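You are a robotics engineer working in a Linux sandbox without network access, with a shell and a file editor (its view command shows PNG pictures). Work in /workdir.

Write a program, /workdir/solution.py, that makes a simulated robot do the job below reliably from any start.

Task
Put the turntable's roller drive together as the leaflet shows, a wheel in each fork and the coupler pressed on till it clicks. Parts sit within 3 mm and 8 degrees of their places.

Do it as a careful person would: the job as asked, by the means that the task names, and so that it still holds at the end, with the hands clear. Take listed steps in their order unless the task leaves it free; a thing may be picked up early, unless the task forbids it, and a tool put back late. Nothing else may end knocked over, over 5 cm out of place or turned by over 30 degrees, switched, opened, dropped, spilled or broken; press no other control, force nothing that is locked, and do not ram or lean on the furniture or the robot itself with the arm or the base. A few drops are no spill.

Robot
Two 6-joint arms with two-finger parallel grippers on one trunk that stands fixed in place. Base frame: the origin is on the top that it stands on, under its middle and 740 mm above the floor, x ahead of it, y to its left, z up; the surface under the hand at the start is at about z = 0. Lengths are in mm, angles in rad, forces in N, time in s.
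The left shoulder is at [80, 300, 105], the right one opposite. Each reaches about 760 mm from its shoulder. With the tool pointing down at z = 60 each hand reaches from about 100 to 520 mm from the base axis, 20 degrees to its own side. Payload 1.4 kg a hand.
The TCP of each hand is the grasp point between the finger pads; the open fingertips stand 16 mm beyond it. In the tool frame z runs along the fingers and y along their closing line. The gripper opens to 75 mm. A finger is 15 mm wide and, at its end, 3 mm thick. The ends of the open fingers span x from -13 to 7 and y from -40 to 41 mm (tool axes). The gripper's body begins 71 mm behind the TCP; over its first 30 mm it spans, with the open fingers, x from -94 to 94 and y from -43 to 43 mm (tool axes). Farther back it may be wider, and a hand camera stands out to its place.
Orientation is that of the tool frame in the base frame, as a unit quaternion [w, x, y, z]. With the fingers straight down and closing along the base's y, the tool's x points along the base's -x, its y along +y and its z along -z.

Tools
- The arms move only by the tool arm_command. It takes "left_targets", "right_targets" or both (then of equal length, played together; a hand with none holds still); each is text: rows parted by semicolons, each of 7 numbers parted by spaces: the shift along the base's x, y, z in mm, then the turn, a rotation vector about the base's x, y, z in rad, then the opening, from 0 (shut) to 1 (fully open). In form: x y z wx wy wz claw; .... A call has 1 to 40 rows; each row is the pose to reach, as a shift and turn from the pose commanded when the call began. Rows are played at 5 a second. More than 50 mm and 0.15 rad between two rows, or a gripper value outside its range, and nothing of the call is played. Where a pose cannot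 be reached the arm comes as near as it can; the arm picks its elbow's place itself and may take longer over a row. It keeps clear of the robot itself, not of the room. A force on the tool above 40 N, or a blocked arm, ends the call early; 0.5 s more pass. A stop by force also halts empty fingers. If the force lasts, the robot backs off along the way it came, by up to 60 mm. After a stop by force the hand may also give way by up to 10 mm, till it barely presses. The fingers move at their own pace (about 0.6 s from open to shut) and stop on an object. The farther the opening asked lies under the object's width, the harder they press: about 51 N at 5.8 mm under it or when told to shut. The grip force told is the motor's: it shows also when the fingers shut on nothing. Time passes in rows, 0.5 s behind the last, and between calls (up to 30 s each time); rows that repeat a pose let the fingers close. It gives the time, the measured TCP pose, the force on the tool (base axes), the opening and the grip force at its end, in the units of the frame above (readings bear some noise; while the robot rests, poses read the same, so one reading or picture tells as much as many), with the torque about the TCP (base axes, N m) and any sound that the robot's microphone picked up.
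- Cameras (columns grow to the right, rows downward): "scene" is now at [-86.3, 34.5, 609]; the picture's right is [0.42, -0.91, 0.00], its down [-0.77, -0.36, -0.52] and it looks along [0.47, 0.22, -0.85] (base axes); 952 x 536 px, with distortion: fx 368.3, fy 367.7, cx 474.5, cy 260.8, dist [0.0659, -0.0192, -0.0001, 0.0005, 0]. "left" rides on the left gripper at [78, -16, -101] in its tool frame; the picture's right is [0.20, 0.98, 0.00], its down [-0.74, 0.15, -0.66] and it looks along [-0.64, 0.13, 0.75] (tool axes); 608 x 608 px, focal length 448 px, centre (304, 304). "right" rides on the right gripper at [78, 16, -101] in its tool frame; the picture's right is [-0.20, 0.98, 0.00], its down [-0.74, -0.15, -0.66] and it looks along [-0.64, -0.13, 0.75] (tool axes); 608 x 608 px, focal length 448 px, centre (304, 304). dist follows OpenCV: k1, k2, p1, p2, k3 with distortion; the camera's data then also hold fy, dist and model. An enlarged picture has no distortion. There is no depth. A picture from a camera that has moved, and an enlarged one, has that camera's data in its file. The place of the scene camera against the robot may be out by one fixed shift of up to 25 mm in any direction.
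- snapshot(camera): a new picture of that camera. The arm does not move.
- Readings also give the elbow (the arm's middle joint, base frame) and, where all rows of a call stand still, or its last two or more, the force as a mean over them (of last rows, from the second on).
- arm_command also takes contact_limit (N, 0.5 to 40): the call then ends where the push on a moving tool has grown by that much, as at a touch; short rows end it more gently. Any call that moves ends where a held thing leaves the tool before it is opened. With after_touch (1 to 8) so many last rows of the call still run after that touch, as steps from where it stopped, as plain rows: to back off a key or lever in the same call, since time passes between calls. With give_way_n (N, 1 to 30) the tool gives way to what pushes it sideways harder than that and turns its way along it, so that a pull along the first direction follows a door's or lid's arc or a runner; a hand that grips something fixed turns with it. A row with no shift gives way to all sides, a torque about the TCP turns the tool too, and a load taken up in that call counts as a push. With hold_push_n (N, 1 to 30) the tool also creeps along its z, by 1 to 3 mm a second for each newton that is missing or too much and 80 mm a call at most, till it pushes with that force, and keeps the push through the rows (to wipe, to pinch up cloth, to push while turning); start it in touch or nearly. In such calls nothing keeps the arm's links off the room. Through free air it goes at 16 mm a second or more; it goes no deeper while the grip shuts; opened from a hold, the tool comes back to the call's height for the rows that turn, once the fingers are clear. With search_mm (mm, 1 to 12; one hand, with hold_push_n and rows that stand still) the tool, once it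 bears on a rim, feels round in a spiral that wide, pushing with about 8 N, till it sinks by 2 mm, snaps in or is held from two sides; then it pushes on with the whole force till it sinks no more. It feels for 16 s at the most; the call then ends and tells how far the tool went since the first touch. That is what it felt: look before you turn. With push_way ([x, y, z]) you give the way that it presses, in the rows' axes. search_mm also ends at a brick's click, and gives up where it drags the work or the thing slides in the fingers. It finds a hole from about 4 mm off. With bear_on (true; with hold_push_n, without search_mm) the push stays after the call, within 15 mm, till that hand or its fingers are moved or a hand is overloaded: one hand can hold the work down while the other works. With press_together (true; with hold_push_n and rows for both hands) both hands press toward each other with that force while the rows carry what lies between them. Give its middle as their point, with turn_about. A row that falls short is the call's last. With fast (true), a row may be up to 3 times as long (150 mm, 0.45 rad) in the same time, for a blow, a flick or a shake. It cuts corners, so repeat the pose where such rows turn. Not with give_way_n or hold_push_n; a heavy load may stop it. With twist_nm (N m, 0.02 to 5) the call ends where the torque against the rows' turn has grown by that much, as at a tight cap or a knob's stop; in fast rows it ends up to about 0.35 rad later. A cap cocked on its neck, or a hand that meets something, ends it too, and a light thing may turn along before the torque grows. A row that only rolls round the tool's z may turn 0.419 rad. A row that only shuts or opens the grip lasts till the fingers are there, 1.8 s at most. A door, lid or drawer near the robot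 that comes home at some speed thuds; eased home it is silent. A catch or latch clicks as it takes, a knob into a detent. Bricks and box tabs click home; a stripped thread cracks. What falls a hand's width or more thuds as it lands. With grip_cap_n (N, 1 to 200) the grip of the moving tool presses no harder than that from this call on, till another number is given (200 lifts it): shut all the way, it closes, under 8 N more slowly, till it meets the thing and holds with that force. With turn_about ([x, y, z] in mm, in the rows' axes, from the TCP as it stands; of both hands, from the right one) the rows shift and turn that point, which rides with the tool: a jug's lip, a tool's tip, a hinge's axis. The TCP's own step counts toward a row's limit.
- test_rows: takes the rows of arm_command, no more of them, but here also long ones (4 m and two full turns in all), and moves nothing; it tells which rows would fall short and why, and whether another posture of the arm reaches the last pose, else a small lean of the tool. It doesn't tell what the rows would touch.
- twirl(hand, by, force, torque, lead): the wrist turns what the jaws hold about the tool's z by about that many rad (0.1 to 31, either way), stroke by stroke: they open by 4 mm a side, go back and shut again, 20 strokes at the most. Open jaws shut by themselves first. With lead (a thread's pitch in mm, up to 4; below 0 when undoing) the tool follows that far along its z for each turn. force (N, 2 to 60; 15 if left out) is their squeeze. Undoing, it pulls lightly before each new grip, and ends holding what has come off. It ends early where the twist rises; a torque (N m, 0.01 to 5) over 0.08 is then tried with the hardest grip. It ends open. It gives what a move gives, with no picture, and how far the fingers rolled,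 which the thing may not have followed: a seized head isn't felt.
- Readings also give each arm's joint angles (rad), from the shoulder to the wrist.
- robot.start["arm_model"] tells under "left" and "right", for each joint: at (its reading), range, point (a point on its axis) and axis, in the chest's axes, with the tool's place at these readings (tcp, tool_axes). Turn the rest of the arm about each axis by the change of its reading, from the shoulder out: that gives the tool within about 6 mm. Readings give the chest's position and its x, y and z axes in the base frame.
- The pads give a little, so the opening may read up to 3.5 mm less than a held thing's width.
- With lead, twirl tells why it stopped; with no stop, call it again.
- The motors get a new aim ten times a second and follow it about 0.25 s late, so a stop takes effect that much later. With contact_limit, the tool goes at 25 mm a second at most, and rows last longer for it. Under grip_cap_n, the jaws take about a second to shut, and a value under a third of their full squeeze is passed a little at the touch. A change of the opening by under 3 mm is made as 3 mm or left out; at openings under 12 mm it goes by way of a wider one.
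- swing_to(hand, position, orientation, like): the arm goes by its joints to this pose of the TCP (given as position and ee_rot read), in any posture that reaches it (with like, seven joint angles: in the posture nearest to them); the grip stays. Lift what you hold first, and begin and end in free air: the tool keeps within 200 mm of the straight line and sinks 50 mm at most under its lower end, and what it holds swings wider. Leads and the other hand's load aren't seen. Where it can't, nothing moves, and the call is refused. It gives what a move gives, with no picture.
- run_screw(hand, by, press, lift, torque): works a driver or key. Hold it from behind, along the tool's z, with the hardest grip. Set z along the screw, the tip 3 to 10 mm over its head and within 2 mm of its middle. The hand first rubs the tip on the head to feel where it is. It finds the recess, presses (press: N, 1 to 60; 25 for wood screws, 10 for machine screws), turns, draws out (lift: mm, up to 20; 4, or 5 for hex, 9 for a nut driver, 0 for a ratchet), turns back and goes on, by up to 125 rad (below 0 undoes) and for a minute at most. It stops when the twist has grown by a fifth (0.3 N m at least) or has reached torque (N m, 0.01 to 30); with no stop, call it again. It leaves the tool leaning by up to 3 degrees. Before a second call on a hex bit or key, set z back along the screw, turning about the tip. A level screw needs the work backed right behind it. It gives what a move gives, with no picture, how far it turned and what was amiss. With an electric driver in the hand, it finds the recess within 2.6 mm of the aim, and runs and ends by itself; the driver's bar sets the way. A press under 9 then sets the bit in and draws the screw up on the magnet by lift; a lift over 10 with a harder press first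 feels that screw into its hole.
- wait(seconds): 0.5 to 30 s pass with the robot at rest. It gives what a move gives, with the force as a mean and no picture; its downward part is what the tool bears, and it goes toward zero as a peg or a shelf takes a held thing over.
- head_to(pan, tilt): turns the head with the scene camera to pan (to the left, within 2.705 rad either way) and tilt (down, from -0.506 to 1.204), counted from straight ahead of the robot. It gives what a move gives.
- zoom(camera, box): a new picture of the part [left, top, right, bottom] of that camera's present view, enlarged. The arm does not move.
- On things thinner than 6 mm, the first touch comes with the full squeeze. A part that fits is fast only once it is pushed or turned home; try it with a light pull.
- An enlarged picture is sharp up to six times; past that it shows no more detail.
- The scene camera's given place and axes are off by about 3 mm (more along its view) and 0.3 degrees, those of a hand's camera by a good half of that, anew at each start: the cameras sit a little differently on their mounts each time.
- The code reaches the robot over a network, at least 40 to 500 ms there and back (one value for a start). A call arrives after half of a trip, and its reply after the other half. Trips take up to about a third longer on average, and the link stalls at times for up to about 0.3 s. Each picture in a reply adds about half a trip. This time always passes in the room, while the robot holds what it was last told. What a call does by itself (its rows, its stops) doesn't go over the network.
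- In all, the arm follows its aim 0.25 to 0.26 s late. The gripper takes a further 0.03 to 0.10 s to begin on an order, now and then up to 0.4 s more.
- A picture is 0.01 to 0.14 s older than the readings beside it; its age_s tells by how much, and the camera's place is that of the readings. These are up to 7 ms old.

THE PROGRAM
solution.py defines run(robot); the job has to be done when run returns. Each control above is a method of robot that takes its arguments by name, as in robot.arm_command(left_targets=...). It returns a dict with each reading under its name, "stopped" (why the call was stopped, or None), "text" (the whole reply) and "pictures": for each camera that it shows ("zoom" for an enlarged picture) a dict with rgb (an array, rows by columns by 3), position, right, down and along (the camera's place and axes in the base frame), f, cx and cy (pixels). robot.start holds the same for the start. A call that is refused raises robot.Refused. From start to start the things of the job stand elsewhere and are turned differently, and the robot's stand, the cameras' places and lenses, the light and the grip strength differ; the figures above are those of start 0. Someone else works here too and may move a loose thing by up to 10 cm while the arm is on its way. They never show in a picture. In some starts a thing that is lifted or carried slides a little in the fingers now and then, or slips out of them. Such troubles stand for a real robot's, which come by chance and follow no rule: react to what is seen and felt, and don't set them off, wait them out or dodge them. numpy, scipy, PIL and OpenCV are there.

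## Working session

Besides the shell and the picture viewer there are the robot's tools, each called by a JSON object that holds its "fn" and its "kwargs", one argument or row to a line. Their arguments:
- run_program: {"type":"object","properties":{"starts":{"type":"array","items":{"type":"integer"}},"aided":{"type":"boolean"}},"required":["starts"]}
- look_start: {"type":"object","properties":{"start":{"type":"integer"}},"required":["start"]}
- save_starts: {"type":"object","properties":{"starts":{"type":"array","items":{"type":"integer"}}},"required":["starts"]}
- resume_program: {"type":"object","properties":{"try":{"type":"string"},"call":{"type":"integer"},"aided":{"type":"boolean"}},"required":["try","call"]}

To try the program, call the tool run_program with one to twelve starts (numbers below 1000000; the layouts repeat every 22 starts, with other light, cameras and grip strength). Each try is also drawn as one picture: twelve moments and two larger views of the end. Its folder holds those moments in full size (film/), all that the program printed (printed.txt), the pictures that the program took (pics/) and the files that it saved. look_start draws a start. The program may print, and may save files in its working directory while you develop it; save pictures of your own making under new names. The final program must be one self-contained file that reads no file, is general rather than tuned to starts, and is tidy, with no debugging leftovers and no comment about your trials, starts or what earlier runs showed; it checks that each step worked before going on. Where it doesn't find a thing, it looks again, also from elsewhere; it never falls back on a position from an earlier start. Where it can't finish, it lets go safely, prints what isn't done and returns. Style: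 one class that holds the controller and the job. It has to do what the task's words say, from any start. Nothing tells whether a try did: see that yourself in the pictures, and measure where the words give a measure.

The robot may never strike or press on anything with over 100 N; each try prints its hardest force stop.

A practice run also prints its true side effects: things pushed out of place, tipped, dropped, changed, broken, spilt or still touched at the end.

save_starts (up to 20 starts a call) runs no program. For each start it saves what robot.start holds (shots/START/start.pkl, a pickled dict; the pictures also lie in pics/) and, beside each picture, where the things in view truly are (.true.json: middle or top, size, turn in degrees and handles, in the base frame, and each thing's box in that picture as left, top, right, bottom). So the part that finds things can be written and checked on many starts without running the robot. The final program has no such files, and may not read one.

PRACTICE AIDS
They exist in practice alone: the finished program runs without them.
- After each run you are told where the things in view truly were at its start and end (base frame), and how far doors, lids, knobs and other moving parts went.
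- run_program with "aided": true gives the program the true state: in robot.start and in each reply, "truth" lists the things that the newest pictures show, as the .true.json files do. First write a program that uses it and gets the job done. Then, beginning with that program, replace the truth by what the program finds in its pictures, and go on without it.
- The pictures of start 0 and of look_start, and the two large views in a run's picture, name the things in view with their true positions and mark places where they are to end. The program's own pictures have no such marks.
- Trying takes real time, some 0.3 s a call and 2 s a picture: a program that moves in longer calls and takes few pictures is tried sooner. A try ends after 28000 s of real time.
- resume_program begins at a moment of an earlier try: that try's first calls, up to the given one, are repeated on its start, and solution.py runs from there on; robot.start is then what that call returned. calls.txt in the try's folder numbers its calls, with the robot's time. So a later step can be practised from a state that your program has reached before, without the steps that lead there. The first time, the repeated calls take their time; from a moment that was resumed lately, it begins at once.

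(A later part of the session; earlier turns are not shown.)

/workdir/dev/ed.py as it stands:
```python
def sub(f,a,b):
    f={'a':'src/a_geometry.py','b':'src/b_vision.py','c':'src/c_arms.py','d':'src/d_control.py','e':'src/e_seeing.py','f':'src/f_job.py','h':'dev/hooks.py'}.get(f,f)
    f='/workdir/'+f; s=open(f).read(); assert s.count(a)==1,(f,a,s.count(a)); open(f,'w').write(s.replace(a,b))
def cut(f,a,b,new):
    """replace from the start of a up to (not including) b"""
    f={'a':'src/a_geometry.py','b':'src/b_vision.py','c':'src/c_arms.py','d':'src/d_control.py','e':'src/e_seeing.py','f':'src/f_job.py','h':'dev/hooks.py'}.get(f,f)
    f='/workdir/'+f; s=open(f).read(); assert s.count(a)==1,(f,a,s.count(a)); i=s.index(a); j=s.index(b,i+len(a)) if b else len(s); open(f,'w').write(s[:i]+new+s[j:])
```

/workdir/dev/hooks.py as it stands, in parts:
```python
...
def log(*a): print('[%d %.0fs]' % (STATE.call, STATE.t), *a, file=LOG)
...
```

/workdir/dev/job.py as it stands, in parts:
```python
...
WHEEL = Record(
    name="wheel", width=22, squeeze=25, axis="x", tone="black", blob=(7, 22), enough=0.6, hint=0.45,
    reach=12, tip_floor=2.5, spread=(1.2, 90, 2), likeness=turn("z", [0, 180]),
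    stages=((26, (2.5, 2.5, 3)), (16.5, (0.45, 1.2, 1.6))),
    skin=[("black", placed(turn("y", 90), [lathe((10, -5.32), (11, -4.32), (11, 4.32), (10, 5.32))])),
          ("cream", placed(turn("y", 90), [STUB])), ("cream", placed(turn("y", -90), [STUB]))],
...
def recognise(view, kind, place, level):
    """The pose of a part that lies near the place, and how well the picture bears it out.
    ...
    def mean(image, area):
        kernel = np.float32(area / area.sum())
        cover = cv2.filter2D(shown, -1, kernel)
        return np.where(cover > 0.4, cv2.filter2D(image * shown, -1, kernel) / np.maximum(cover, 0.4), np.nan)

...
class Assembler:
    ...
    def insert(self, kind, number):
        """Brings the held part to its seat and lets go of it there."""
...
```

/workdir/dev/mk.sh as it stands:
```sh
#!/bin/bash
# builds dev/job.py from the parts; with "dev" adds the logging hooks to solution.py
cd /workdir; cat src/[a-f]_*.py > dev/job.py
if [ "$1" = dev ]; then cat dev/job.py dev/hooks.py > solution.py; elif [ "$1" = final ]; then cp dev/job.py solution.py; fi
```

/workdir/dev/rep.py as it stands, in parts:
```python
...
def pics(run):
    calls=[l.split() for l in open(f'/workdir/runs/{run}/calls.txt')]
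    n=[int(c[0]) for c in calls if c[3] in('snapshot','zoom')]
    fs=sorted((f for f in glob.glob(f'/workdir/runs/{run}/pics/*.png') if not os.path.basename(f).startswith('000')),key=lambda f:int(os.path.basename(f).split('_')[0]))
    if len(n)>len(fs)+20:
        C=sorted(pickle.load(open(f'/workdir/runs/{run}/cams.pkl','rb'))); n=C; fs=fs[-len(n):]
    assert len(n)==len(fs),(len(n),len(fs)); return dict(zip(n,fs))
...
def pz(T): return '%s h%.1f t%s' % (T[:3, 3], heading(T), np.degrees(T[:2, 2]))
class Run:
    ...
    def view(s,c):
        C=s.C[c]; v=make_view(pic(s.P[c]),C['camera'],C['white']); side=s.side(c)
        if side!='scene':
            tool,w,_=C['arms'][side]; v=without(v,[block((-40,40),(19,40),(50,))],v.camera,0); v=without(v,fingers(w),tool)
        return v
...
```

```bash
cd /workdir && for s in 6609 6621 6618 2202; do echo "=== $s"; grep -E "NOT ALLOWED|visit|pick |insert |look_at|bother|TROUBLE" runs/053_start$s/log.txt | awk '/NOT ALLOWED/{c++; last=$0; next} {if(c) print "      ... " c " refused; last " last; c=0; print}' | cut -c1-170; done
```

```text
=== 6609
[8 10s] look_at left 
[10 19s]    visit left lean 0 q [0.26 0.12 1.68 1.35 1.57 1.31]
[33 42s] look_at left 
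[36 61s]    visit left lean 0 q [-0.69  0.4   1.32  1.43  1.58 -1.73]
[43 63s] look_at left 
[45 76s]    visit left lean 0 q [-0.83 -0.44  2.14  1.44  1.58 -0.04]
[47 76s]    bother left 3.9
[47 76s]    bother right inf
[47 76s] pick left roller guide  
[50 84s]    visit left lean 1 q [-0.79  0.31  1.66  1.16  1.58 -0.1 ]
[54 87s]    visit left lean 1 q [-0.79  0.3   1.67  1.16  1.58 -0.1 ]
[64 98s] insert roller guide 0
[66 105s]    visit left lean 0 q [0.3  0.2  1.67 1.27 1.56 0.34]
[87 126s]    bother left 31.1
[87 126s]    bother right 55.4
[87 126s] pick left wheel  
[90 136s]    visit left lean 12 q [0.68 0.97 0.6  1.36 1.5  0.65]
[94 139s]    visit left lean 12 q [0.68 0.99 0.56 1.35 1.51 0.65]
[106 156s] insert wheel 0
[108 162s]    visit left lean 6 q [0.28 0.42 1.4  1.22 1.59 0.16]
[143 198s]    bother left 11.9
[143 198s]    bother right 57.5
[143 198s] pick left wheel  
[146 210s]    visit left lean 9 q [1.09 0.2  1.87 1.12 1.42 1.3 ]
[150 213s]    visit left lean 1 q [1.16 0.17 1.85 1.14 1.55 1.39]
[164 228s] insert wheel 1
[166 237s]    visit left lean 1 q [ 0.25 -0.01  1.92  1.25  1.59 -0.92]
[197 270s]    bother left 17.3
[197 270s]    bother right 63.5
[197 270s] pick left wheel  
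[200 284s]    visit left lean 1 q [ 1.16 -0.45  2.38  1.21  1.55  1.35]
      ... 138 refused; last [340 284s]    NOT ALLOWED 18 36 [ 2.17 -0.17  2.2   1.45  1.53 -0.92]
[342 322s]    visit left lean 11 q [ 1.85 -0.32  2.3   1.32  1.68  1.37]
[347 335s]    visit left lean 15 q [ 2.   -0.55  2.4   1.22  1.32 -1.33]
[351 338s]    visit left lean 15 q [ 2.02 -0.54  2.4   1.23  1.31 -1.32]
[361 349s] insert wheel 2
      ... 17 refused; last [378 349s]    NOT ALLOWED 3 36 [ 2.   -0.57  2.43  1.21  1.31 -0.37]
[380 360s]    visit left lean 15 q [ 0.61  0.01  1.87  1.28  1.32 -1.6 ]
[405 388s]    bother left 2.6
[405 388s]    bother right 55.5
[405 388s] pick left coupler  
[408 400s]    visit left lean 2 q [ 1.27 -0.06  2.1   1.1   1.61  0.84]
[412 404s]    visit left lean 2 q [ 1.26 -0.07  2.11  1.08  1.58  0.68]
[420 410s] insert coupler 0
[422 417s]    visit left lean 1 q [0.25 0.14 1.69 1.3  1.58 0.65]
[466 470s]    visit left lean 0 q [0.27 0.5  1.23 1.41 1.57 0.14]
[470 477s]    visit left lean 0 q [ 0.24 -0.05  1.9   1.29  1.57 -0.95]
[474 486s]    visit left lean 0 q [0.46 0.01 1.85 1.28 1.57 1.38]
=== 6621
[8 11s] look_at left 
[10 15s]    visit left lean 0 q [-0.17 -0.1   1.9   1.35  1.58  0.09]
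[31 38s] look_at left 
[31 38s] !! TROUBLE in visit the left arm has no clear posture for its next step
[40 49s] look_at left 
[42 63s]    visit left lean 0 q [-0.98  0.13  1.66  1.34  1.57 -1.24]
[45 63s]    bother left 4.5
[45 63s]    bother right inf
[45 63s] pick left roller guide  
[48 72s]    visit left lean 1 q [-0.78  0.81  0.88  1.45  1.58 -1.18]
[52 76s]    visit left lean 0 q [-0.77  0.83  0.88  1.44  1.58 -1.2 ]
[65 91s] insert roller guide 0
[67 99s]    visit left lean 0 q [-0.19  0.06  1.82  1.26  1.57  0.38]
[88 120s]    bother left 0.9
[88 120s]    bother right 50.1
[88 120s] pick left wheel  
[91 135s]    visit left lean 0 q [ 1.31  0.35  1.62  1.16  1.55 -0.92]
[95 138s]    visit left lean 2 q [ 1.32  0.37  1.58  1.18  1.54 -0.95]
[105 149s] insert wheel 0
[107 158s]    visit left lean 1 q [-0.07  0.43  1.39  1.34  1.58 -0.09]
[128 178s]    bother left 48.4
[128 178s]    bother right 144.0
[128 178s] pick left wheel  
      ... 84 refused; last [213 182s]    NOT ALLOWED 28 36 [ 1.31 -0.09  2.3   1.12  1.35 -0.21]
[213 182s] !! TROUBLE in visit the left arm has no clear posture for its next step
[220 233s]    bother left 229.1
[220 233s]    bother right 144.0
[222 242s] pick right wheel  
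[227 250s]    visit right lean 19 q [1.48 0.37 1.63 0.8  1.64 1.86]
[231 254s]    visit right lean 11 q [1.46 0.45 1.51 0.98 1.52 1.85]
      ... 1 refused; last [246 269s]    NOT ALLOWED 19 36 [ 1.    0.69  1.19  1.22  1.74 -1.82]
[248 279s]    visit right lean 3 q [0.7  0.85 0.86 1.44 1.54 1.03]
[266 299s]    bother left 9.4
[266 299s]    bother right 51.5
[266 299s] pick left wheel  
[269 313s]    visit left lean 1 q [0.68 0.81 0.88 1.45 1.57 0.16]
[273 316s]    visit left lean 1 q [0.7  0.84 0.83 1.44 1.57 0.15]
[283 328s] insert wheel 1
[286 340s]    visit left lean 0 q [-0.23 -0.11  2.    1.25  1.58 -1.27]
[317 374s]    bother left 1.7
[317 374s]    bother right 92.0
[317 374s] pick left wheel  
[320 384s]    visit left lean 0 q [ 0.56  0.23  1.77  1.14  1.56 -0.76]
[324 387s]    visit left lean 1 q [ 0.59  0.26  1.74  1.14  1.56 -0.76]
[334 398s] insert wheel 2
[336 407s]    visit left lean 0 q [ 0.02 -0.15  2.04  1.24  1.57  1.1 ]
[355 428s]    bother left 1.1
[355 428s]    bother right 51.5
[355 428s] pick left coupler  
[358 435s]    visit left lean 2 q [ 0.95 -0.16  2.18  1.11  1.6   1.06]
[362 439s]    visit left lean 1 q [ 0.97 -0.11  2.15  1.09  1.57  0.87]
[370 446s] insert coupler 0
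[372 453s]    visit left lean 2 q [-0.08  0.11  1.75  1.31  1.54 -0.24]
[397 486s]    visit left lean 0 q [-0.08  0.4   1.37  1.37  1.57 -0.06]
[401 493s]    visit left lean 0 q [-0.24 -0.12  1.97  1.29  1.57 -1.25]
[405 502s]    visit left lean 0 q [ 0.02 -0.15  2.    1.29  1.57  1.09]
=== 6618
[8 12s] look_at left 
[10 16s]    visit left lean 0 q [ 0.05 -0.18  1.97  1.35  1.57  0.05]
[33 43s] look_at left 
[35 60s]    visit left lean 0 q [-1.2   0.11  1.69  1.34  1.58  0.89]
[37 60s]    bother left 3.1
[37 60s]    bother right inf
[37 60s] pick left roller guide  
[40 67s]    visit left lean 2 q [-1.36  0.01  2.    1.11  1.6   0.99]
[44 71s]    visit left lean 1 q [-1.36  0.04  1.97  1.12  1.59  0.98]
[52 79s] insert roller guide 0
[54 89s]    visit left lean 0 q [ 0.11 -0.09  1.98  1.25  1.56 -0.12]
[75 112s]    bother left 1.7
[75 112s]    bother right 55.5
[75 112s] pick left wheel  
[78 124s]    visit left lean 0 q [0.64 0.56 1.3  1.28 1.56 1.3 ]
[82 128s]    visit left lean 1 q [0.64 0.6  1.24 1.29 1.56 1.35]
[92 140s] insert wheel 0
[94 148s]    visit left lean 0 q [ 0.15  0.27  1.6   1.28  1.58 -0.08]
[117 174s]    bother left 229.4
[117 174s]    bother right 121.1
[119 181s] pick right wheel  
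[124 190s]    visit right lean 23 q [1.39 0.65 1.24 1.27 1.17 0.52]
[128 195s]    visit right lean 22 q [1.4  0.68 1.19 1.34 1.2  0.25]
[132 198s]    visit right lean 22 q [1.41 0.68 1.18 1.33 1.19 0.24]
[148 225s]    visit right lean 7 q [ 0.89  0.75  1.06  1.32  1.69 -1.71]
[160 242s]    bother left 3.4
[160 242s]    bother right 53.0
[160 242s] pick left wheel  
[163 255s]    visit left lean 1 q [0.67 0.88 0.77 1.5  1.56 0.12]
[167 259s]    visit left lean 0 q [0.68 0.89 0.75 1.49 1.57 0.16]
[180 275s] insert wheel 1
[183 287s]    visit left lean 0 q [-0.5  -0.28  2.12  1.29  1.58  1.34]
[212 320s]    bother left 1.5
[212 320s]    bother right 68.3
[212 320s] pick left wheel  
      ... 50 refused; last [263 326s]    NOT ALLOWED 19 36 [ 0.9   0.44  1.6   1.19  2.   -0.44]
[265 359s]    visit left lean 0 q [0.5  0.17 1.84 1.12 1.57 1.98]
[269 370s]    visit left lean 1 q [ 0.7   0.38  1.57  1.17  1.56 -0.65]
[273 373s]    visit left lean 1 q [ 0.72  0.38  1.59  1.17  1.57 -0.64]
[283 386s] insert wheel 2
[286 397s]    visit left lean 1 q [ 0.19 -0.29  2.15  1.29  1.55  1.03]
[315 434s]    bother left 2.8
[315 434s]    bother right 54.0
[315 434s] pick left coupler  
[318 444s]    visit left lean 2 q [1.27 0.05 2.   1.1  1.6  0.74]
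[322 447s]    visit left lean 2 q [1.26 0.03 2.02 1.06 1.55 0.76]
[330 455s] insert coupler 0
[332 462s]    visit left lean 0 q [ 0.08 -0.08  1.93  1.29  1.57  0.02]
[364 504s]    visit left lean 0 q [ 0.14  0.23  1.6   1.31  1.57 -0.08]
[368 512s]    visit left lean 0 q [-0.05 -0.29  2.1   1.33  1.57 -1.31]
[372 522s]    visit left lean 0 q [ 0.23 -0.32  2.12  1.33  1.57  1.06]
=== 2202
[8 12s] look_at right 
[10 21s]    visit right lean 0 q [ 0.44 -0.11  1.91  1.34  1.57 -0.08]
[25 33s]    bother left 52.9
[25 33s]    bother right 3.7
[25 33s] pick right roller guide  
[28 44s]    visit right lean 1 q [ 1.24  0.86  0.77  1.5   1.56 -0.15]
[32 47s]    visit right lean 0 q [ 1.27  0.87  0.78  1.49  1.57 -0.11]
[40 53s] insert roller guide 0
[42 60s]    visit right lean 0 q [ 0.32 -0.06  1.95  1.24  1.57  0.48]
[69 87s]    bother left inf
[69 87s]    bother right 0.5
[69 87s] pick right wheel  
[72 98s]    visit right lean 1 q [-1.37  0.05  1.99  1.12  1.58 -0.39]
[76 100s]    visit right lean 0 q [-1.37  0.07  1.96  1.11  1.57 -0.37]
[86 110s] insert wheel 0
[88 118s]    visit right lean 0 q [0.16 0.19 1.68 1.25 1.57 0.48]
[140 160s] look_at right 
[142 173s]    visit right lean 0 q [-0.68  0.41  1.31  1.42  1.57  1.68]
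[144 173s]    bother left inf
[144 173s]    bother right 2.4
[144 173s] pick right wheel  
[147 178s]    visit right lean 0 q [-0.79  0.28  1.72  1.14  1.57  1.26]
[151 180s]    visit right lean 0 q [-0.8   0.28  1.71  1.15  1.58  1.26]
[162 190s] insert wheel 1
      ... 20 refused; last [182 190s]    NOT ALLOWED 15 36 [ 0.33 -0.43  2.11  1.47  1.57 -0.89]
[185 196s] !! TROUBLE in follow the wheel slipped out of the fingers
      ... 30 refused; last [217 198s]    NOT ALLOWED 23 28 [ 0.88 -0.13  1.98  1.29  1.57 -0.14]
[219 208s]    visit right lean 0 q [ 0.57 -0.12  1.97  1.28  1.57  1.68]
[221 208s] TROUBLE NOT SEATED wheel 1 guide h-0.6
[223 214s]    visit right lean 0 q [0.67 0.05 1.81 1.28 1.57 0.47]
[225 214s] TROUBLE NOT SEATED wheel 1 guide h-0.7
[234 219s]    bother left inf
[234 219s]    bother right 17.1
[234 219s] pick right wheel  
[237 230s]    visit right lean 9 q [-0.53  0.63  1.23  1.43  1.6  -0.18]
[241 233s]    visit right lean 8 q [-0.52  0.63  1.22  1.41  1.59 -0.16]
[257 250s] insert wheel 1
[259 259s]    visit right lean 8 q [ 0.51 -0.22  2.13  1.19  1.44  1.88]
[286 284s]    bother left inf
[286 284s]    bother right 10.1
[286 284s] pick right wheel  
[289 294s]    visit right lean 9 q [-0.89  0.29  1.73  1.18  1.43  1.16]
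[293 297s]    visit right lean 8 q [-0.88  0.29  1.72  1.17  1.45  1.17]
[306 310s] insert wheel 2
[308 319s]    visit right lean 8 q [ 0.41 -0.23  2.12  1.37  1.62 -0.34]
[331 341s]    bother left inf
[331 341s]    bother right 58.5
[331 341s] pick right coupler  
      ... 2 refused; last [334 346s]    NOT ALLOWED 29 36 [-1.32 -0.05  2.35  1.09  1.55 -0.1 ]
[336 354s]    visit right lean 20 q [-1.06 -0.05  2.22  1.31  1.67 -0.35]
[340 361s]    visit right lean 35 q [-1.11  0.23  2.08  1.43  1.7  -0.18]
[344 366s]    visit right lean 14 q [-1.36 -0.1   2.22  1.27  1.58  0.03]
[348 373s]    visit right lean 14 q [-1.36 -0.1   2.22  1.27  1.57  0.04]
[356 378s] insert coupler 0
[358 385s]    visit right lean 15 q [0.21 0.14 1.79 1.45 1.43 0.48]
[397 428s]    visit right lean 0 q [0.17 0.19 1.65 1.31 1.57 0.46]
[401 435s]    visit right lean 0 q [ 0.88 -0.    1.87  1.28  1.57 -0.92]
[405 441s]    visit right lean 0 q [ 0.37 -0.35  2.14  1.35  1.57 -0.39]
```

```bash
cd /workdir && . dev/env && ls runs/053_start111/ov | sed -n 1,400p | awk -F_ '$1>=210 && $1<=223' ; ls runs/053_start4401/ov | awk -F_ '$1>=238 && $1<=250'; python - <<'E'
import cv2,numpy as np
a=cv2.imread('runs/053_start111/ov/0216_wheel.jpg'); b=cv2.imread('runs/053_start4401/ov/0244_wheel.jpg')
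import sys; sys.path.insert(0,'dev')
from rep import pics
p=pics('053_start111'); q=pics('053_start4401')
ims=[a,b,cv2.imread(p[212]),cv2.imread(q[239])]
cv2.imwrite('dev/a.png',np.vstack([np.hstack([cv2.resize(i,(600,600)) for i in ims[k:k+2]]) for k in (0,2)]))
E
```

```text
0213_wheel.jpg
0214_wheel.jpg
0215_wheel.jpg
0216_wheel.jpg
0222_wheel.jpg
0240_wheel.jpg
0241_wheel.jpg
0242_wheel.jpg
0243_wheel.jpg
0244_wheel.jpg
0249_wheel.jpg
```

View /workdir/dev/a.png

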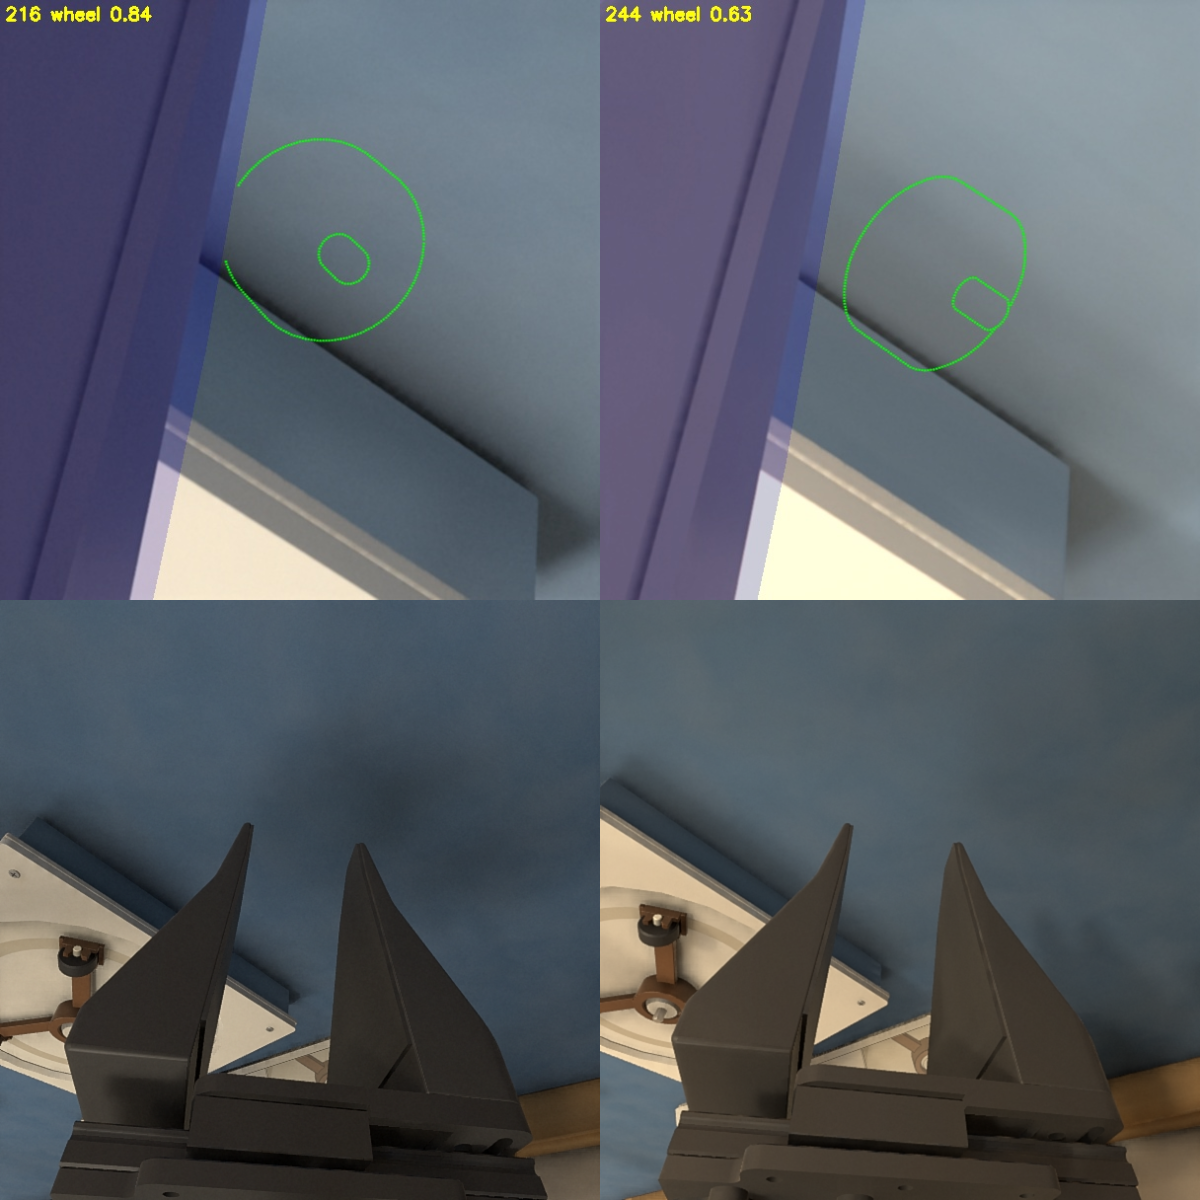

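```bash
cd /workdir && cat src/b_vision.py; sed -n 1,40p dev/t_rec2.py; cat dev/rep.py
```

```text
# ---------------------------------------------------------------- pictures

CELL = 3
TABLE_GRID = np.moveaxis(np.mgrid[-200:800:CELL, -850:850:CELL, :1][..., 0], 0, -1).astype(float)


def colours(rgb):
    """Warmth, greenness and lightness, as logarithms, so that a shadow changes only the last."""
    red, green, blue = np.moveaxis(np.log(rgb + 4.0), -1, 0)
    return red - blue, green - (red + blue) / 2, (red + green + blue) / 3


def white_of(camera, picture):
    """A camera's colour cast, from the blue table or, for a hand's camera, from the dark gripper."""
    warm, green, _ = colours(cv2.blur(picture["rgb"], (5, 5)))
    known, tint = (warm < np.percentile(warm, 20), 0.58) if camera == "scene" else (np.s_[540:600, 150:500], 0.06)
    return np.median(warm[known]) + tint, np.median(green[known])


def make_view(picture, camera, white):
    """A picture ready for measuring.

    Each tone is an image of which at least one channel rises by 1 or more on what has that colour."""
    rgb, middle = picture["rgb"], np.array([picture["cx"], picture["cy"]]) - 0.5
    hidden = np.zeros(rgb.shape[:2], np.uint8)
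    if "dist" in picture:
        lens, ideal = (np.array([[picture["f"], 0, middle[0]], [0, picture[fy], middle[1]], [0, 0, 1]])
                       for fy in ("fy", "f"))
        rgb, lit = (cv2.undistort(image, lens, np.array(picture["dist"]), None, ideal) for image in (rgb, hidden + 255))
        hidden[lit < 255] = 1
    rgb = cv2.GaussianBlur(rgb.astype(np.float32), (0, 0), 0.8)
    warm, green, light = colours(rgb)
    warm, green = cv2.GaussianBlur(warm, (0, 0), 0.7) - float(white[0]), green - float(white[1])
    brown, gold = np.clip(warm / 0.5, -1.1, 1.4), (warm + 2 * green) / 0.6
    track, relief = (warm - 0.6 * light) / 0.2, (light + warm) / 0.12
    tones = {"brown": [brown.clip(-0.2), brown - 0.9 * light], "yellow": [(1.5 * gold - 1.75).clip(0, 1.3)],
             "gold": [gold.clip(-1.2, 2.4)], "relief": [relief, -relief], "blue": [-warm / 0.57],
             "black": [-light / 0.6 - np.abs(warm + 0.05) / 0.35], "cream": [light / 0.6],
             "white": [light / 1.5 - np.abs(warm) / 0.5], "track": [track], "inside": [-track]}
    return Record(camera=camera, focal=picture["f"], middle=middle, bulge=picture.get("dist", [0])[0],
                  rgb=rgb, tones={tone: np.dstack(channels) for tone, channels in tones.items()}, hidden=hidden)


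def in_camera(view, points):
    return (points - view.camera[:3, 3]) @ view.camera[:3, :3]


def project(view, points):
    local = in_camera(view, points)
    return local[..., :2] / np.maximum(local[..., 2:], 1) * view.focal + view.middle


def magnification(view, pose):
    """Pixels to the mm at that place."""
    return view.focal / max(in_camera(view, pose[:3, 3])[2], 60)


def sample(image, pixels, outside=None):
    """The image at these pixels; beyond its border, `outside` or else the nearest value."""
    if not pixels.size:
        return np.zeros(pixels.shape[:-1] + image.shape[2:], image.dtype)
    border = dict(borderMode=cv2.BORDER_REPLICATE) if outside is None else dict(borderValue=outside)
    grid = np.clip(pixels, -3e4, 3e4).astype(np.float32).reshape(len(pixels), -1, 2)
    return cv2.remap(image, grid, None, cv2.INTER_LINEAR, **border).reshape(pixels.shape[:-1] + image.shape[2:])


def hulls(view, solids, pose):
    """For each solid, the corners of its outline, as points of the solid and as pixels."""
    for solid in solids:
        solid = solid[in_camera(view, carry(pose, solid))[:, 2] > 25]
        if len(solid) > 2:
            pixels = project(view, carry(pose, solid))
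            order = cv2.convexHull(pixels.astype(np.float32), returnPoints=False)[:, 0]
            yield solid[order], pixels[order]


def shadow(view, solids, pose, margin=0):
    """The pixels that the solids cover, widened by a margin in mm."""
    mask, width = np.zeros_like(view.hidden), int(2 * margin * magnification(view, pose))
    for _, pixels in hulls(view, solids, pose):
        corners = np.round(pixels * 16).astype(np.int32)
        cv2.fillConvexPoly(mask, corners, 1, shift=4)
        if width:
            cv2.polylines(mask, [corners], True, 1, width, shift=4)
    return mask


def without(view, solids, pose, margin=1):
    """The view with these solids marked as hiding what is behind them."""
    return Record(**{**vars(view), "hidden": view.hidden | shadow(view, solids, pose, margin)})


def outline(view, kind, pose, spacing=4):
    """For each tone of the thing: points on the visible outline, and the outward normals in the picture."""
    hidden, found = view.hidden, []
    camera = (inv(pose) @ view.camera)[:3, 3]
    for tone, solids in sorted(kind.skin, key=lambda part: norm(np.vstack(part[1]).mean(0) - camera)):
        points, normals = [np.zeros((0, 3))], [np.zeros((0, 2))]
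        for corners, pixels in hulls(view, solids, pose):
            sides, ahead = np.roll(pixels, -1, 0) - pixels, np.roll(corners, -1, 0) - corners
            lengths = norm(sides, axis=1) + 1e-9
            along = np.arange(spacing / 2, lengths.sum(), spacing)
            side = np.searchsorted(np.cumsum(lengths), along)
            share = 1 - (np.cumsum(lengths)[side] - along) / lengths[side]
            points.append(corners[side] + ahead[side] * share[:, None])
            normals.append(sides[side, ::-1] * (1, -1) / lengths[side, None])
        points, normals = np.vstack(points), np.vstack(normals)
        pixels, own = project(view, carry(pose, points)), shadow(view, solids, pose)
        shown = sample(hidden, pixels, outside=1) == 0
        points, normals, pixels = points[shown], normals[shown], pixels[shown]
        free = (sample(own | view.hidden, pixels[:, None] + normals[:, None] * [[2], [4]], outside=1) == 0).all(1)
        found.append((tone, points[free], normals[free]))
        if kind is not PLINTH:
            hidden = hidden | own
    return found


def strength(tone, rise):
    """How well a rise of the tone suits an edge. The track is faint, so that a steep rise is something else."""
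    return np.minimum(rise, 2.6 - rise if tone in ("track", "inside") else 1.3).clip(-1, 1.3)


def edges(view, tone, pixels, normals, reach):
    """How far along each normal the thing's edge lies, to a fraction of a pixel, and whether there is one."""
    steps = np.arange(-reach - 3, reach + 4.0)
    total = np.cumsum(sample(view.tones[tone], pixels[:, None] + steps[:, None] * normals[:, None]), 1)
    total = np.pad(total, ((0, 0), (1, 0), (0, 0)))
    rise = (total[:, 3:-4] - total[:, :-7] - total[:, 7:] + total[:, 4:-3]).max(2) / 3
    peak = rise >= cv2.dilate(rise, np.ones((1, 7)))
    score = np.where(peak, strength(tone, rise), -1)
    best = np.argmax(score * np.exp(-0.5 * (steps[3:-3] / reach) ** 2), 1)
    offset, across = steps[3:-3][best], np.arange(-3, 3.1, 0.5)
    for _ in range(2):
        profile = sample(view.rgb, pixels[:, None] + (offset[:, None] + across)[..., None] * normals[:, None])
        profile = profile - profile[:, -2:].mean(1, keepdims=True)
        jump = profile[:, :2].mean(1, keepdims=True)
        share = (profile * jump).sum(2) / ((jump ** 2).sum(2) + 1e-6)
        offset = offset + np.clip((share.clip(0, 1).mean(1) - 0.5) * 6.5, -1.5, 1.5)
    return offset, score[np.arange(len(best)), best] > 0.4


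def fit(views, kind, pose, slack, tilt, reach=3.0):
    """Moves the pose till the thing's outline lies on the edges in the views.

    `slack` (mm) and `tilt` (degrees) tell how far the pose may be off, along and about its own axes.
    Returns the pose and the share of the outline that the pictures bear out."""
    axes = np.kron(np.eye(2), pose[:3, :3])
    spread = np.r_[np.broadcast_to(slack, 3), np.radians(np.broadcast_to(tilt, 3))]
    prior, guess = axes @ np.diag(spread ** -2.0) @ axes.T, pose
    for span in (reach, reach, reach / 2, reach / 3, min(reach / 4, 0.7), 0.5):
        marks, count = [], 0
        for view in views:
            pixel_span = max(2, int(span * magnification(view, pose)))
            for tone, points, normals in outline(view, kind, pose):
                if len(points):
                    pixels = project(view, carry(pose, points))
                    offset, good = edges(view, tone, pixels, normals, pixel_span)
                    marks.append((view, points[good], (pixels + offset[:, None] * normals)[good], normals[good],
                                  max(0.7, pixel_span / 4), 2.5 if tone == "relief" else 1))
                    count += len(points)
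        if sum(len(mark[1]) for mark in marks) < 10:
            return guess, 0.0
        for _ in range(4):
            rows, misses, weights = [], [], []
            for view, points, targets, normals, tolerance, softness in marks:
                points = carry(pose, points)
                local = in_camera(view, points)
                slope = np.c_[normals, -(normals * local[:, :2]).sum(1) / local[:, 2]] * view.focal / local[:, 2:]
                slope = slope @ view.camera[:3, :3].T
                rows.append(np.c_[slope, np.cross(points - pose[:3, 3], slope)] / softness)
                misses.append(((targets - project(view, points)) * normals).sum(1) / softness)
                weights.append(1 / (1 + (misses[-1] / tolerance) ** 2))
            rows, misses, weights = np.vstack(rows), np.concatenate(misses), np.concatenate(weights)
            weighted = rows.T * weights * min(8, 200 / len(rows))
            pose = moved(pose, np.linalg.solve(weighted @ rows + prior,
                                               weighted @ misses + prior @ difference(guess, pose)))
    return pose, (weights > 0.4).sum() / count


def best_of(fits):
    return max(fits, key=lambda result: result[1])


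def match(view, kind, poses, span, step):
    """Slides each pose over the level round it; returns them at their best places, the best first."""
    slide = np.arange(-span, span + step / 2, step)
    slides = block(slide, slide, (0,))
    results = []
    for pose in poses:
        total, scale = np.zeros(len(slides)), magnification(view, pose)
        parts = outline(view, kind, pose, max(2, step * scale))
        for tone, points, normals in parts:
            pixels = project(view, carry(pose, points) + slides[:, None])
            inner, outer = (sample(view.tones[tone], pixels + side * max(1.2, 0.8 * step * scale) * normals)
                            for side in (-1, 1))
            total += (strength(tone, (inner - outer).max(2)) * (sample(view.hidden, pixels, outside=1) == 0)).sum(1)
        count = sum(len(points) for _, points, _ in parts)
        results.append((total.max() / (count + 5), shift(*slides[total.argmax()]) @ pose))
    return [pose for _, pose in sorted(results, key=lambda result: -result[0])]


def recognise(view, kind, place, level):
    """The pose of a part that lies near the place, and how well the picture bears it out.

    Of two poses that fit about as well, the one that explains more edges wins."""
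    def length(pose, within=view):
        return sum(len(points) for _, points, _ in outline(within, kind, pose))

    ray = (view.camera[:3, 3] - place) / norm(view.camera[:3, 3] - place)
    depths, fits = shift(*np.outer(ray, np.arange(-15, 16, 5))), []
    guesses = (guess for rests in kind.rests
               for trial in match(view, kind, shift(*place[:2], level - underside(kind, rests)) @ rests, 12, 1.5)[:3]
               for guess in match(view, kind, depths @ trial, 3, 0.75)[:4])
    for count, guess in enumerate(guesses, 1):
        fits.append(fit([view], kind, guess, 8, 6))
        if count in (4, 8, 12) and best_of(fits)[1] > 0.8:
            break
    pose, support = max(fits, key=lambda result: result[1] ** 4 * length(result[0]))
    wide = Record(**{**vars(view), "middle": view.middle + 300, "hidden": np.pad(view.hidden * 0, 300)})
    shown = min(1, length(pose) / (0.55 * length(pose, wide) + 1))
    return pose, support * shown * (abs(underside(kind, pose) - level) < 45)


def plan_view(view, tone, height):
    """The tone and its visibility on a grid over the table, as if all that is seen lay at that height."""
    pixels = project(view, TABLE_GRID + (0, 0, height))
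    return sample(view.tones[tone], pixels)[..., 0], np.float32(sample(view.hidden, pixels, outside=1) == 0)


def bare_table(view, within=np.inf):
    """The cells of the grid that the view shows as bare table, within that distance of the camera."""
    blue, shown = plan_view(view, "blue", 0)
    bare = np.uint8((blue > 0.6) & (shown > 0) & (norm(TABLE_GRID - view.camera[:3, 3], axis=-1) < within))
    return cv2.morphologyEx(bare, cv2.MORPH_OPEN, np.ones((9, 9)))


def room_in(cells):
    """How far each of the cells lies from their border."""
    return cv2.distanceTransform(np.pad(cells, 1), cv2.DIST_L2, 5)[1:-1, 1:-1] * CELL


def blobs(view, kind, level):
    """Places on that level where a patch of the part's tone and size stands alone, the clearest first."""
    tone, shown = plan_view(view, kind.tone, level + 10)
    core, ring = kind.blob
    x, y = np.mgrid[-45:46:CELL, -45:46:CELL]
    radius, sector = np.hypot(x, y), np.floor(np.arctan2(y, x) * 3 / np.pi) % 6

    def mean(image, area):
        kernel = np.float32(area / area.sum())
        cover = cv2.filter2D(shown, -1, kernel)
        return np.where(cover > 0.4, cv2.filter2D(image * shown, -1, kernel) / np.maximum(cover, 0.4), np.nan)

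    band = np.abs(radius - ring) <= 1.5 * CELL
    inner = mean(tone, radius <= core)
    contrast = np.nan_to_num(inner - mean(tone, band))
    alone = np.nan_to_num(inner - np.fmax.reduce([mean(tone, band & (sector == k)) for k in range(6)]))
    peaks = (contrast > 0.4) & (contrast >= cv2.dilate(contrast, np.ones((2 * core // CELL + 1,) * 2)))
    if level == 0:
        peaks &= mean(plan_view(view, "blue", 10)[0], band) > 0.3
    return (TABLE_GRID[peaks] + (0, 0, level + 10))[np.argsort(-(alone + 0.2 * contrast)[peaks])]

from rep import *
import time,sys
S=pickle.load(open('/tmp/cou.pkl','rb'))
def run(S,rec):
    for r,c,v,p,t,side in S:
        level=34 if t[0][2]>30 else 0; t0=time.time()
        pose,s=rec(v,COUPLER,np.r_[p[:2,3]+(2,-2),level+10],level)
        tilt=angle(pose[2,2]); ok=abs(tilt-t[2])<12
        d=np.degrees(np.arctan2(pose[1,2],pose[0,2]))
        if t[2]==90: ok&=abs((d-(t[1]-90)+180)%360-180)<15
        print(r[-3:],c,side[0],t[1:],'-> %.2f tilt %.0f dir %.0f %s %.1fs'%(s,tilt,d,'' if ok else 'WRONG',time.time()-t0),getattr(rec,'info',''),flush=True)
def count(view,kind,pose): return sum(len(p) for _,p,_ in outline(view,kind,pose))
def rec(view, kind, place, level):
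    ray = (view.camera[:3, 3] - place) / norm(view.camera[:3, 3] - place)
    depths = shift(*np.outer(ray, np.arange(-15, 16, 5))); res=[]
    for rests in kind.rests:
        pose, support = None,-1
        for trial in match(view, kind, shift(*place[:2], level - underside(kind, rests)) @ rests, 12, 1.5)[:3]:
            for guess in match(view, kind, depths @ trial, 3, 0.75)[:4] if support < 0.8 else ():
                pose, support = best_of([(pose, support), fit([view], kind, guess, 8, 6)])
        res.append((pose,support))
    rec.info=' '.join('%.2f(%d)'%(s,s*count(view,kind,p)) for p,s in res)
    return best_of(res)
if __name__=='__main__':
    k=int(sys.argv[1]); run(S[k::2],recognise)
import sys,glob,json,pickle,os; sys.path.insert(0,'/workdir/dev')
from job import *
import job as J
np.set_printoptions(precision=2,suppress=True,linewidth=200)
def pics(run):
    calls=[l.split() for l in open(f'/workdir/runs/{run}/calls.txt')]
    n=[int(c[0]) for c in calls if c[3] in('snapshot','zoom')]
    fs=sorted((f for f in glob.glob(f'/workdir/runs/{run}/pics/*.png') if not os.path.basename(f).startswith('000')),key=lambda f:int(os.path.basename(f).split('_')[0]))
    if len(n)>len(fs)+20:
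        C=sorted(pickle.load(open(f'/workdir/runs/{run}/cams.pkl','rb'))); n=C; fs=fs[-len(n):]
    assert len(n)==len(fs),(len(n),len(fs)); return dict(zip(n,fs))
def pic(f):
    p=json.load(open(f[:-4]+'.json')); p['rgb']=cv2.imread(f)[...,::-1].copy(); return p
def pz(T): return '%s h%.1f t%s' % (T[:3, 3], heading(T), np.degrees(T[:2, 2]))
class Run:
    def __init__(s,run): s.P=pics(run); s.C=pickle.load(open(f'/workdir/runs/{run}/cams.pkl','rb')); s.run=run
    def side(s,c):
        b=os.path.basename(s.P[c])
        if 'zoom' in b: return s.side(max(k for k in s.P if k<c and 'zoom' not in s.P[k]))
        return [k for k in('left','right','scene') if k in b][0]
    def view(s,c):
        C=s.C[c]; v=make_view(pic(s.P[c]),C['camera'],C['white']); side=s.side(c)
        if side!='scene':
            tool,w,_=C['arms'][side]; v=without(v,[block((-40,40),(19,40),(50,))],v.camera,0); v=without(v,fingers(w),tool)
        return v
def show(v,kind=None,pose=None,tag=''):
    im=np.ascontiguousarray(np.clip((v.rgb[...,::-1]/255.)**.7*290,0,255).astype('uint8')); im[v.hidden>0]=im[v.hidden>0]*.8+(40,0,0)
    if kind is not None:
        for tone,pts,_ in outline(v,kind,pose,3):
            for u in project(v,carry(pose,pts)): cv2.circle(im,tuple(np.int32(u*16)),10,(0,255,0),-1,cv2.LINE_AA,4)
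    cv2.putText(im,tag,(5,20),0,.6,(0,255,255),2); return im
```

```bash
cd /workdir && . dev/env && python - <<'E'
from rep import *
R=Run('053_start111'); v=R.view(216)
print(v.rgb[250,330],v.rgb[100,450], v.rgb.shape)
t=v.tones['black'][...,0]; print(t[200:300,280:380].mean(), t[200:300,280:380].std())
v2=R.view(213); t2=v2.tones['black'][...,0]
f=lambda t: np.uint8(np.clip((t-np.median(t))*50+128,0,255))
cv2.imwrite('dev/a.png',np.hstack([f(t),f(t2)]))
pose,s=recognise(v,WHEEL,np.array([345,505,10.]),0); print(pz(pose),s)
E
```

```text
[51.01 61.57 70.68] [68.35 83.88 96.41] (608, 608, 3)
-8.157506 0.2472026
[206.27 631.27 177.79] h-9.0 t[ 14.25 -22.36] 0.0
```

View /workdir/dev/a.png

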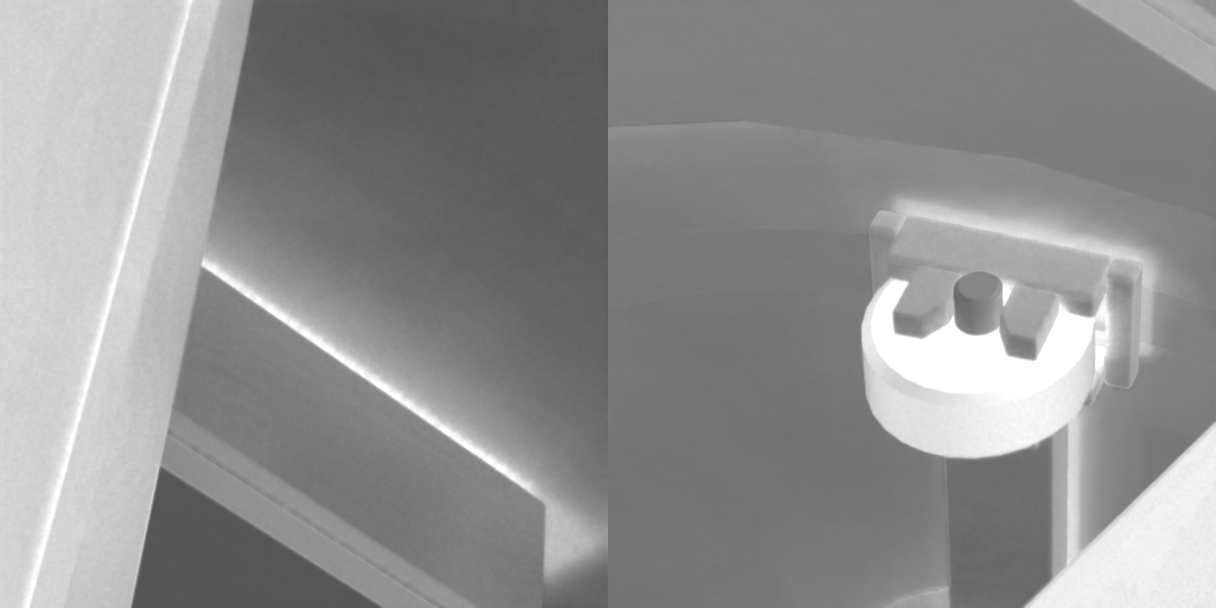

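```bash
cd /workdir && . dev/env && python - <<'E'
from ed import *
sub('b',"""        if sum(len(mark[1]) for mark in marks) < 10:
""","""        if sum(len(mark[1]) for mark in marks) < 10 or norm((pose - guess)[:3, 3]) > 10 * np.max(slack):
""")
E
dev/mk.sh dev
# how far did accepted fits move in recorded runs? (kind, support, distance)
python - <<'E'
import re,glob,numpy as np,collections
D=collections.defaultdict(list)
for f in glob.glob('runs/05[0-3]_*/log.txt')+glob.glob('runs/04[6-9]_*/log.txt'):
    for l in open(f):
        m=re.search(r'fit (.*?) (\d\.\d\d) \[(.*?)\].*moved \[(.*?)\]',l)
        if m: D[m[1]].append((float(m[2]),np.linalg.norm([float(x) for x in m[4].split()]),f,l[:16],m[3]))
for k,v in D.items():
    a=np.array([x[:2] for x in v]); good=a[a[:,0]>.6]
    print(k,len(a),len(good),np.percentile(good[:,1],[50,90,99,99.9,100]).round(1))
    for x in sorted((x for x in v if x[0]>.7),key=lambda x:-x[1])[:4]: print('    ',x)
E
```

```text
plinth 1770 1716 [ 1.4  5.  18.7 25.8 25.9]
     (0.89, np.float64(25.492347871469192), 'runs/053_start6618/log.txt', '[8 12s]    fit p', '262.07 288.07  52.9 ')
     (0.86, np.float64(23.01414130485863), 'runs/052_start4402/log.txt', '[8 12s]    fit p', ' 257.35 -224.71   51.79')
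     (0.86, np.float64(23.000915199182838), 'runs/053_start4402/log.txt', '[8 12s]    fit p', ' 257.36 -224.71   51.78')
     (0.86, np.float64(22.976790463422), 'runs/053_start4402/log.txt', '[8 12s]    fit p', ' 257.37 -224.72   51.76')
leaflet 92 58 [ 4.  10.7 13.  13.  13. ]
     (0.85, np.float64(13.047413536789582), 'runs/053_start2202/log.txt', '[8 12s]    fit l', '476.7  -98.05   0.7 ')
     (0.83, np.float64(12.965137870458609), 'runs/052_start2202/log.txt', '[8 13s]    fit l', '476.6  -98.08   0.76')
     (0.92, np.float64(10.978861507460598), 'runs/046_start4401/log.txt', '[8 13s]    fit l', '501.63 336.38   0.23')
     (0.92, np.float64(10.91808591283289), 'runs/050_start4401/log.txt', '[8 14s]    fit l', '501.76 336.32   0.26')
whole 1462 1452 [0.2 0.6 3.3 5.9 6.2]
     (0.86, np.float64(6.155883364717042), 'runs/053_start6624/log.txt', '[12 23s]    fit ', ' 248.36 -218.62  133.99')
     (0.85, np.float64(6.1521215852744655), 'runs/052_start6624/log.txt', '[12 23s]    fit ', ' 247.12 -217.12  134.1 ')
     (0.87, np.float64(5.633080862192553), 'runs/050_start6614/log.txt', '[12 20s]    fit ', '357.19 223.26 127.  ')
     (0.83, np.float64(4.286642042438347), 'runs/050_start6609/log.txt', '[12 20s]    fit ', '330.75 178.64 133.85')
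roller guide 614 551 [ 1.   7.7 12.6 14.  14.5]
     (0.86, np.float64(14.533991193061869), 'runs/046_start111/log.txt', '[41 67s]    fit ', '358.04 608.73  16.4 ')
     (0.87, np.float64(13.500111110653869), 'runs/050_start6604/log.txt', '[42 59s]    fit ', '101.51 539.58  18.08')
     (0.89, np.float64(13.429586739732537), 'runs/050_start111/log.txt', '[36 68s]    fit ', '361.23 606.8   15.63')
     (0.86, np.float64(13.121067029780772), 'runs/050_start111/log.txt', '[41 76s]    fit ', '357.45 608.86  15.63')
wheel 4588 2328 [  0.9   8.7 225.4 309.2 319.1]
     (0.87, np.float64(318.05864019076733), 'runs/046_start2223/log.txt', '[199 228s]    fi', '204.11 603.29 205.49')
     (0.81, np.float64(309.70659857355315), 'runs/046_start2223/log.txt', '[199 228s]    fi', '218.59 589.45 194.46')
     (0.86, np.float64(301.9245695533903), 'runs/046_start111/log.txt', '[204 293s]    fi', '189.24 643.9  194.88')
     (0.92, np.float64(281.2420633546838), 'runs/046_start6601/log.txt', '[196 234s]    fi', '185.59 631.6  198.95')
coupler 753 719 [ 0.6  5.3 11.7 17.1 21.2]
     (0.8, np.float64(21.187102208655155), 'runs/052_start6617/log.txt', '[243 349s]    fi', ' 78.87 -45.55 -23.39')
     (0.85, np.float64(15.456047360175887), 'runs/052_start6600/log.txt', '[216 256s]    fi', '-12.06 125.79  -3.14')
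     (0.72, np.float64(14.38866915319134), 'runs/052_start6624/log.txt', '[202 278s]    fi', '  91.31 -422.66    6.7 ')
     (0.85, np.float64(14.347487584939742), 'runs/052_start6617/log.txt', '[243 349s]    fi', ' 72.63 -43.52  -2.54')
```

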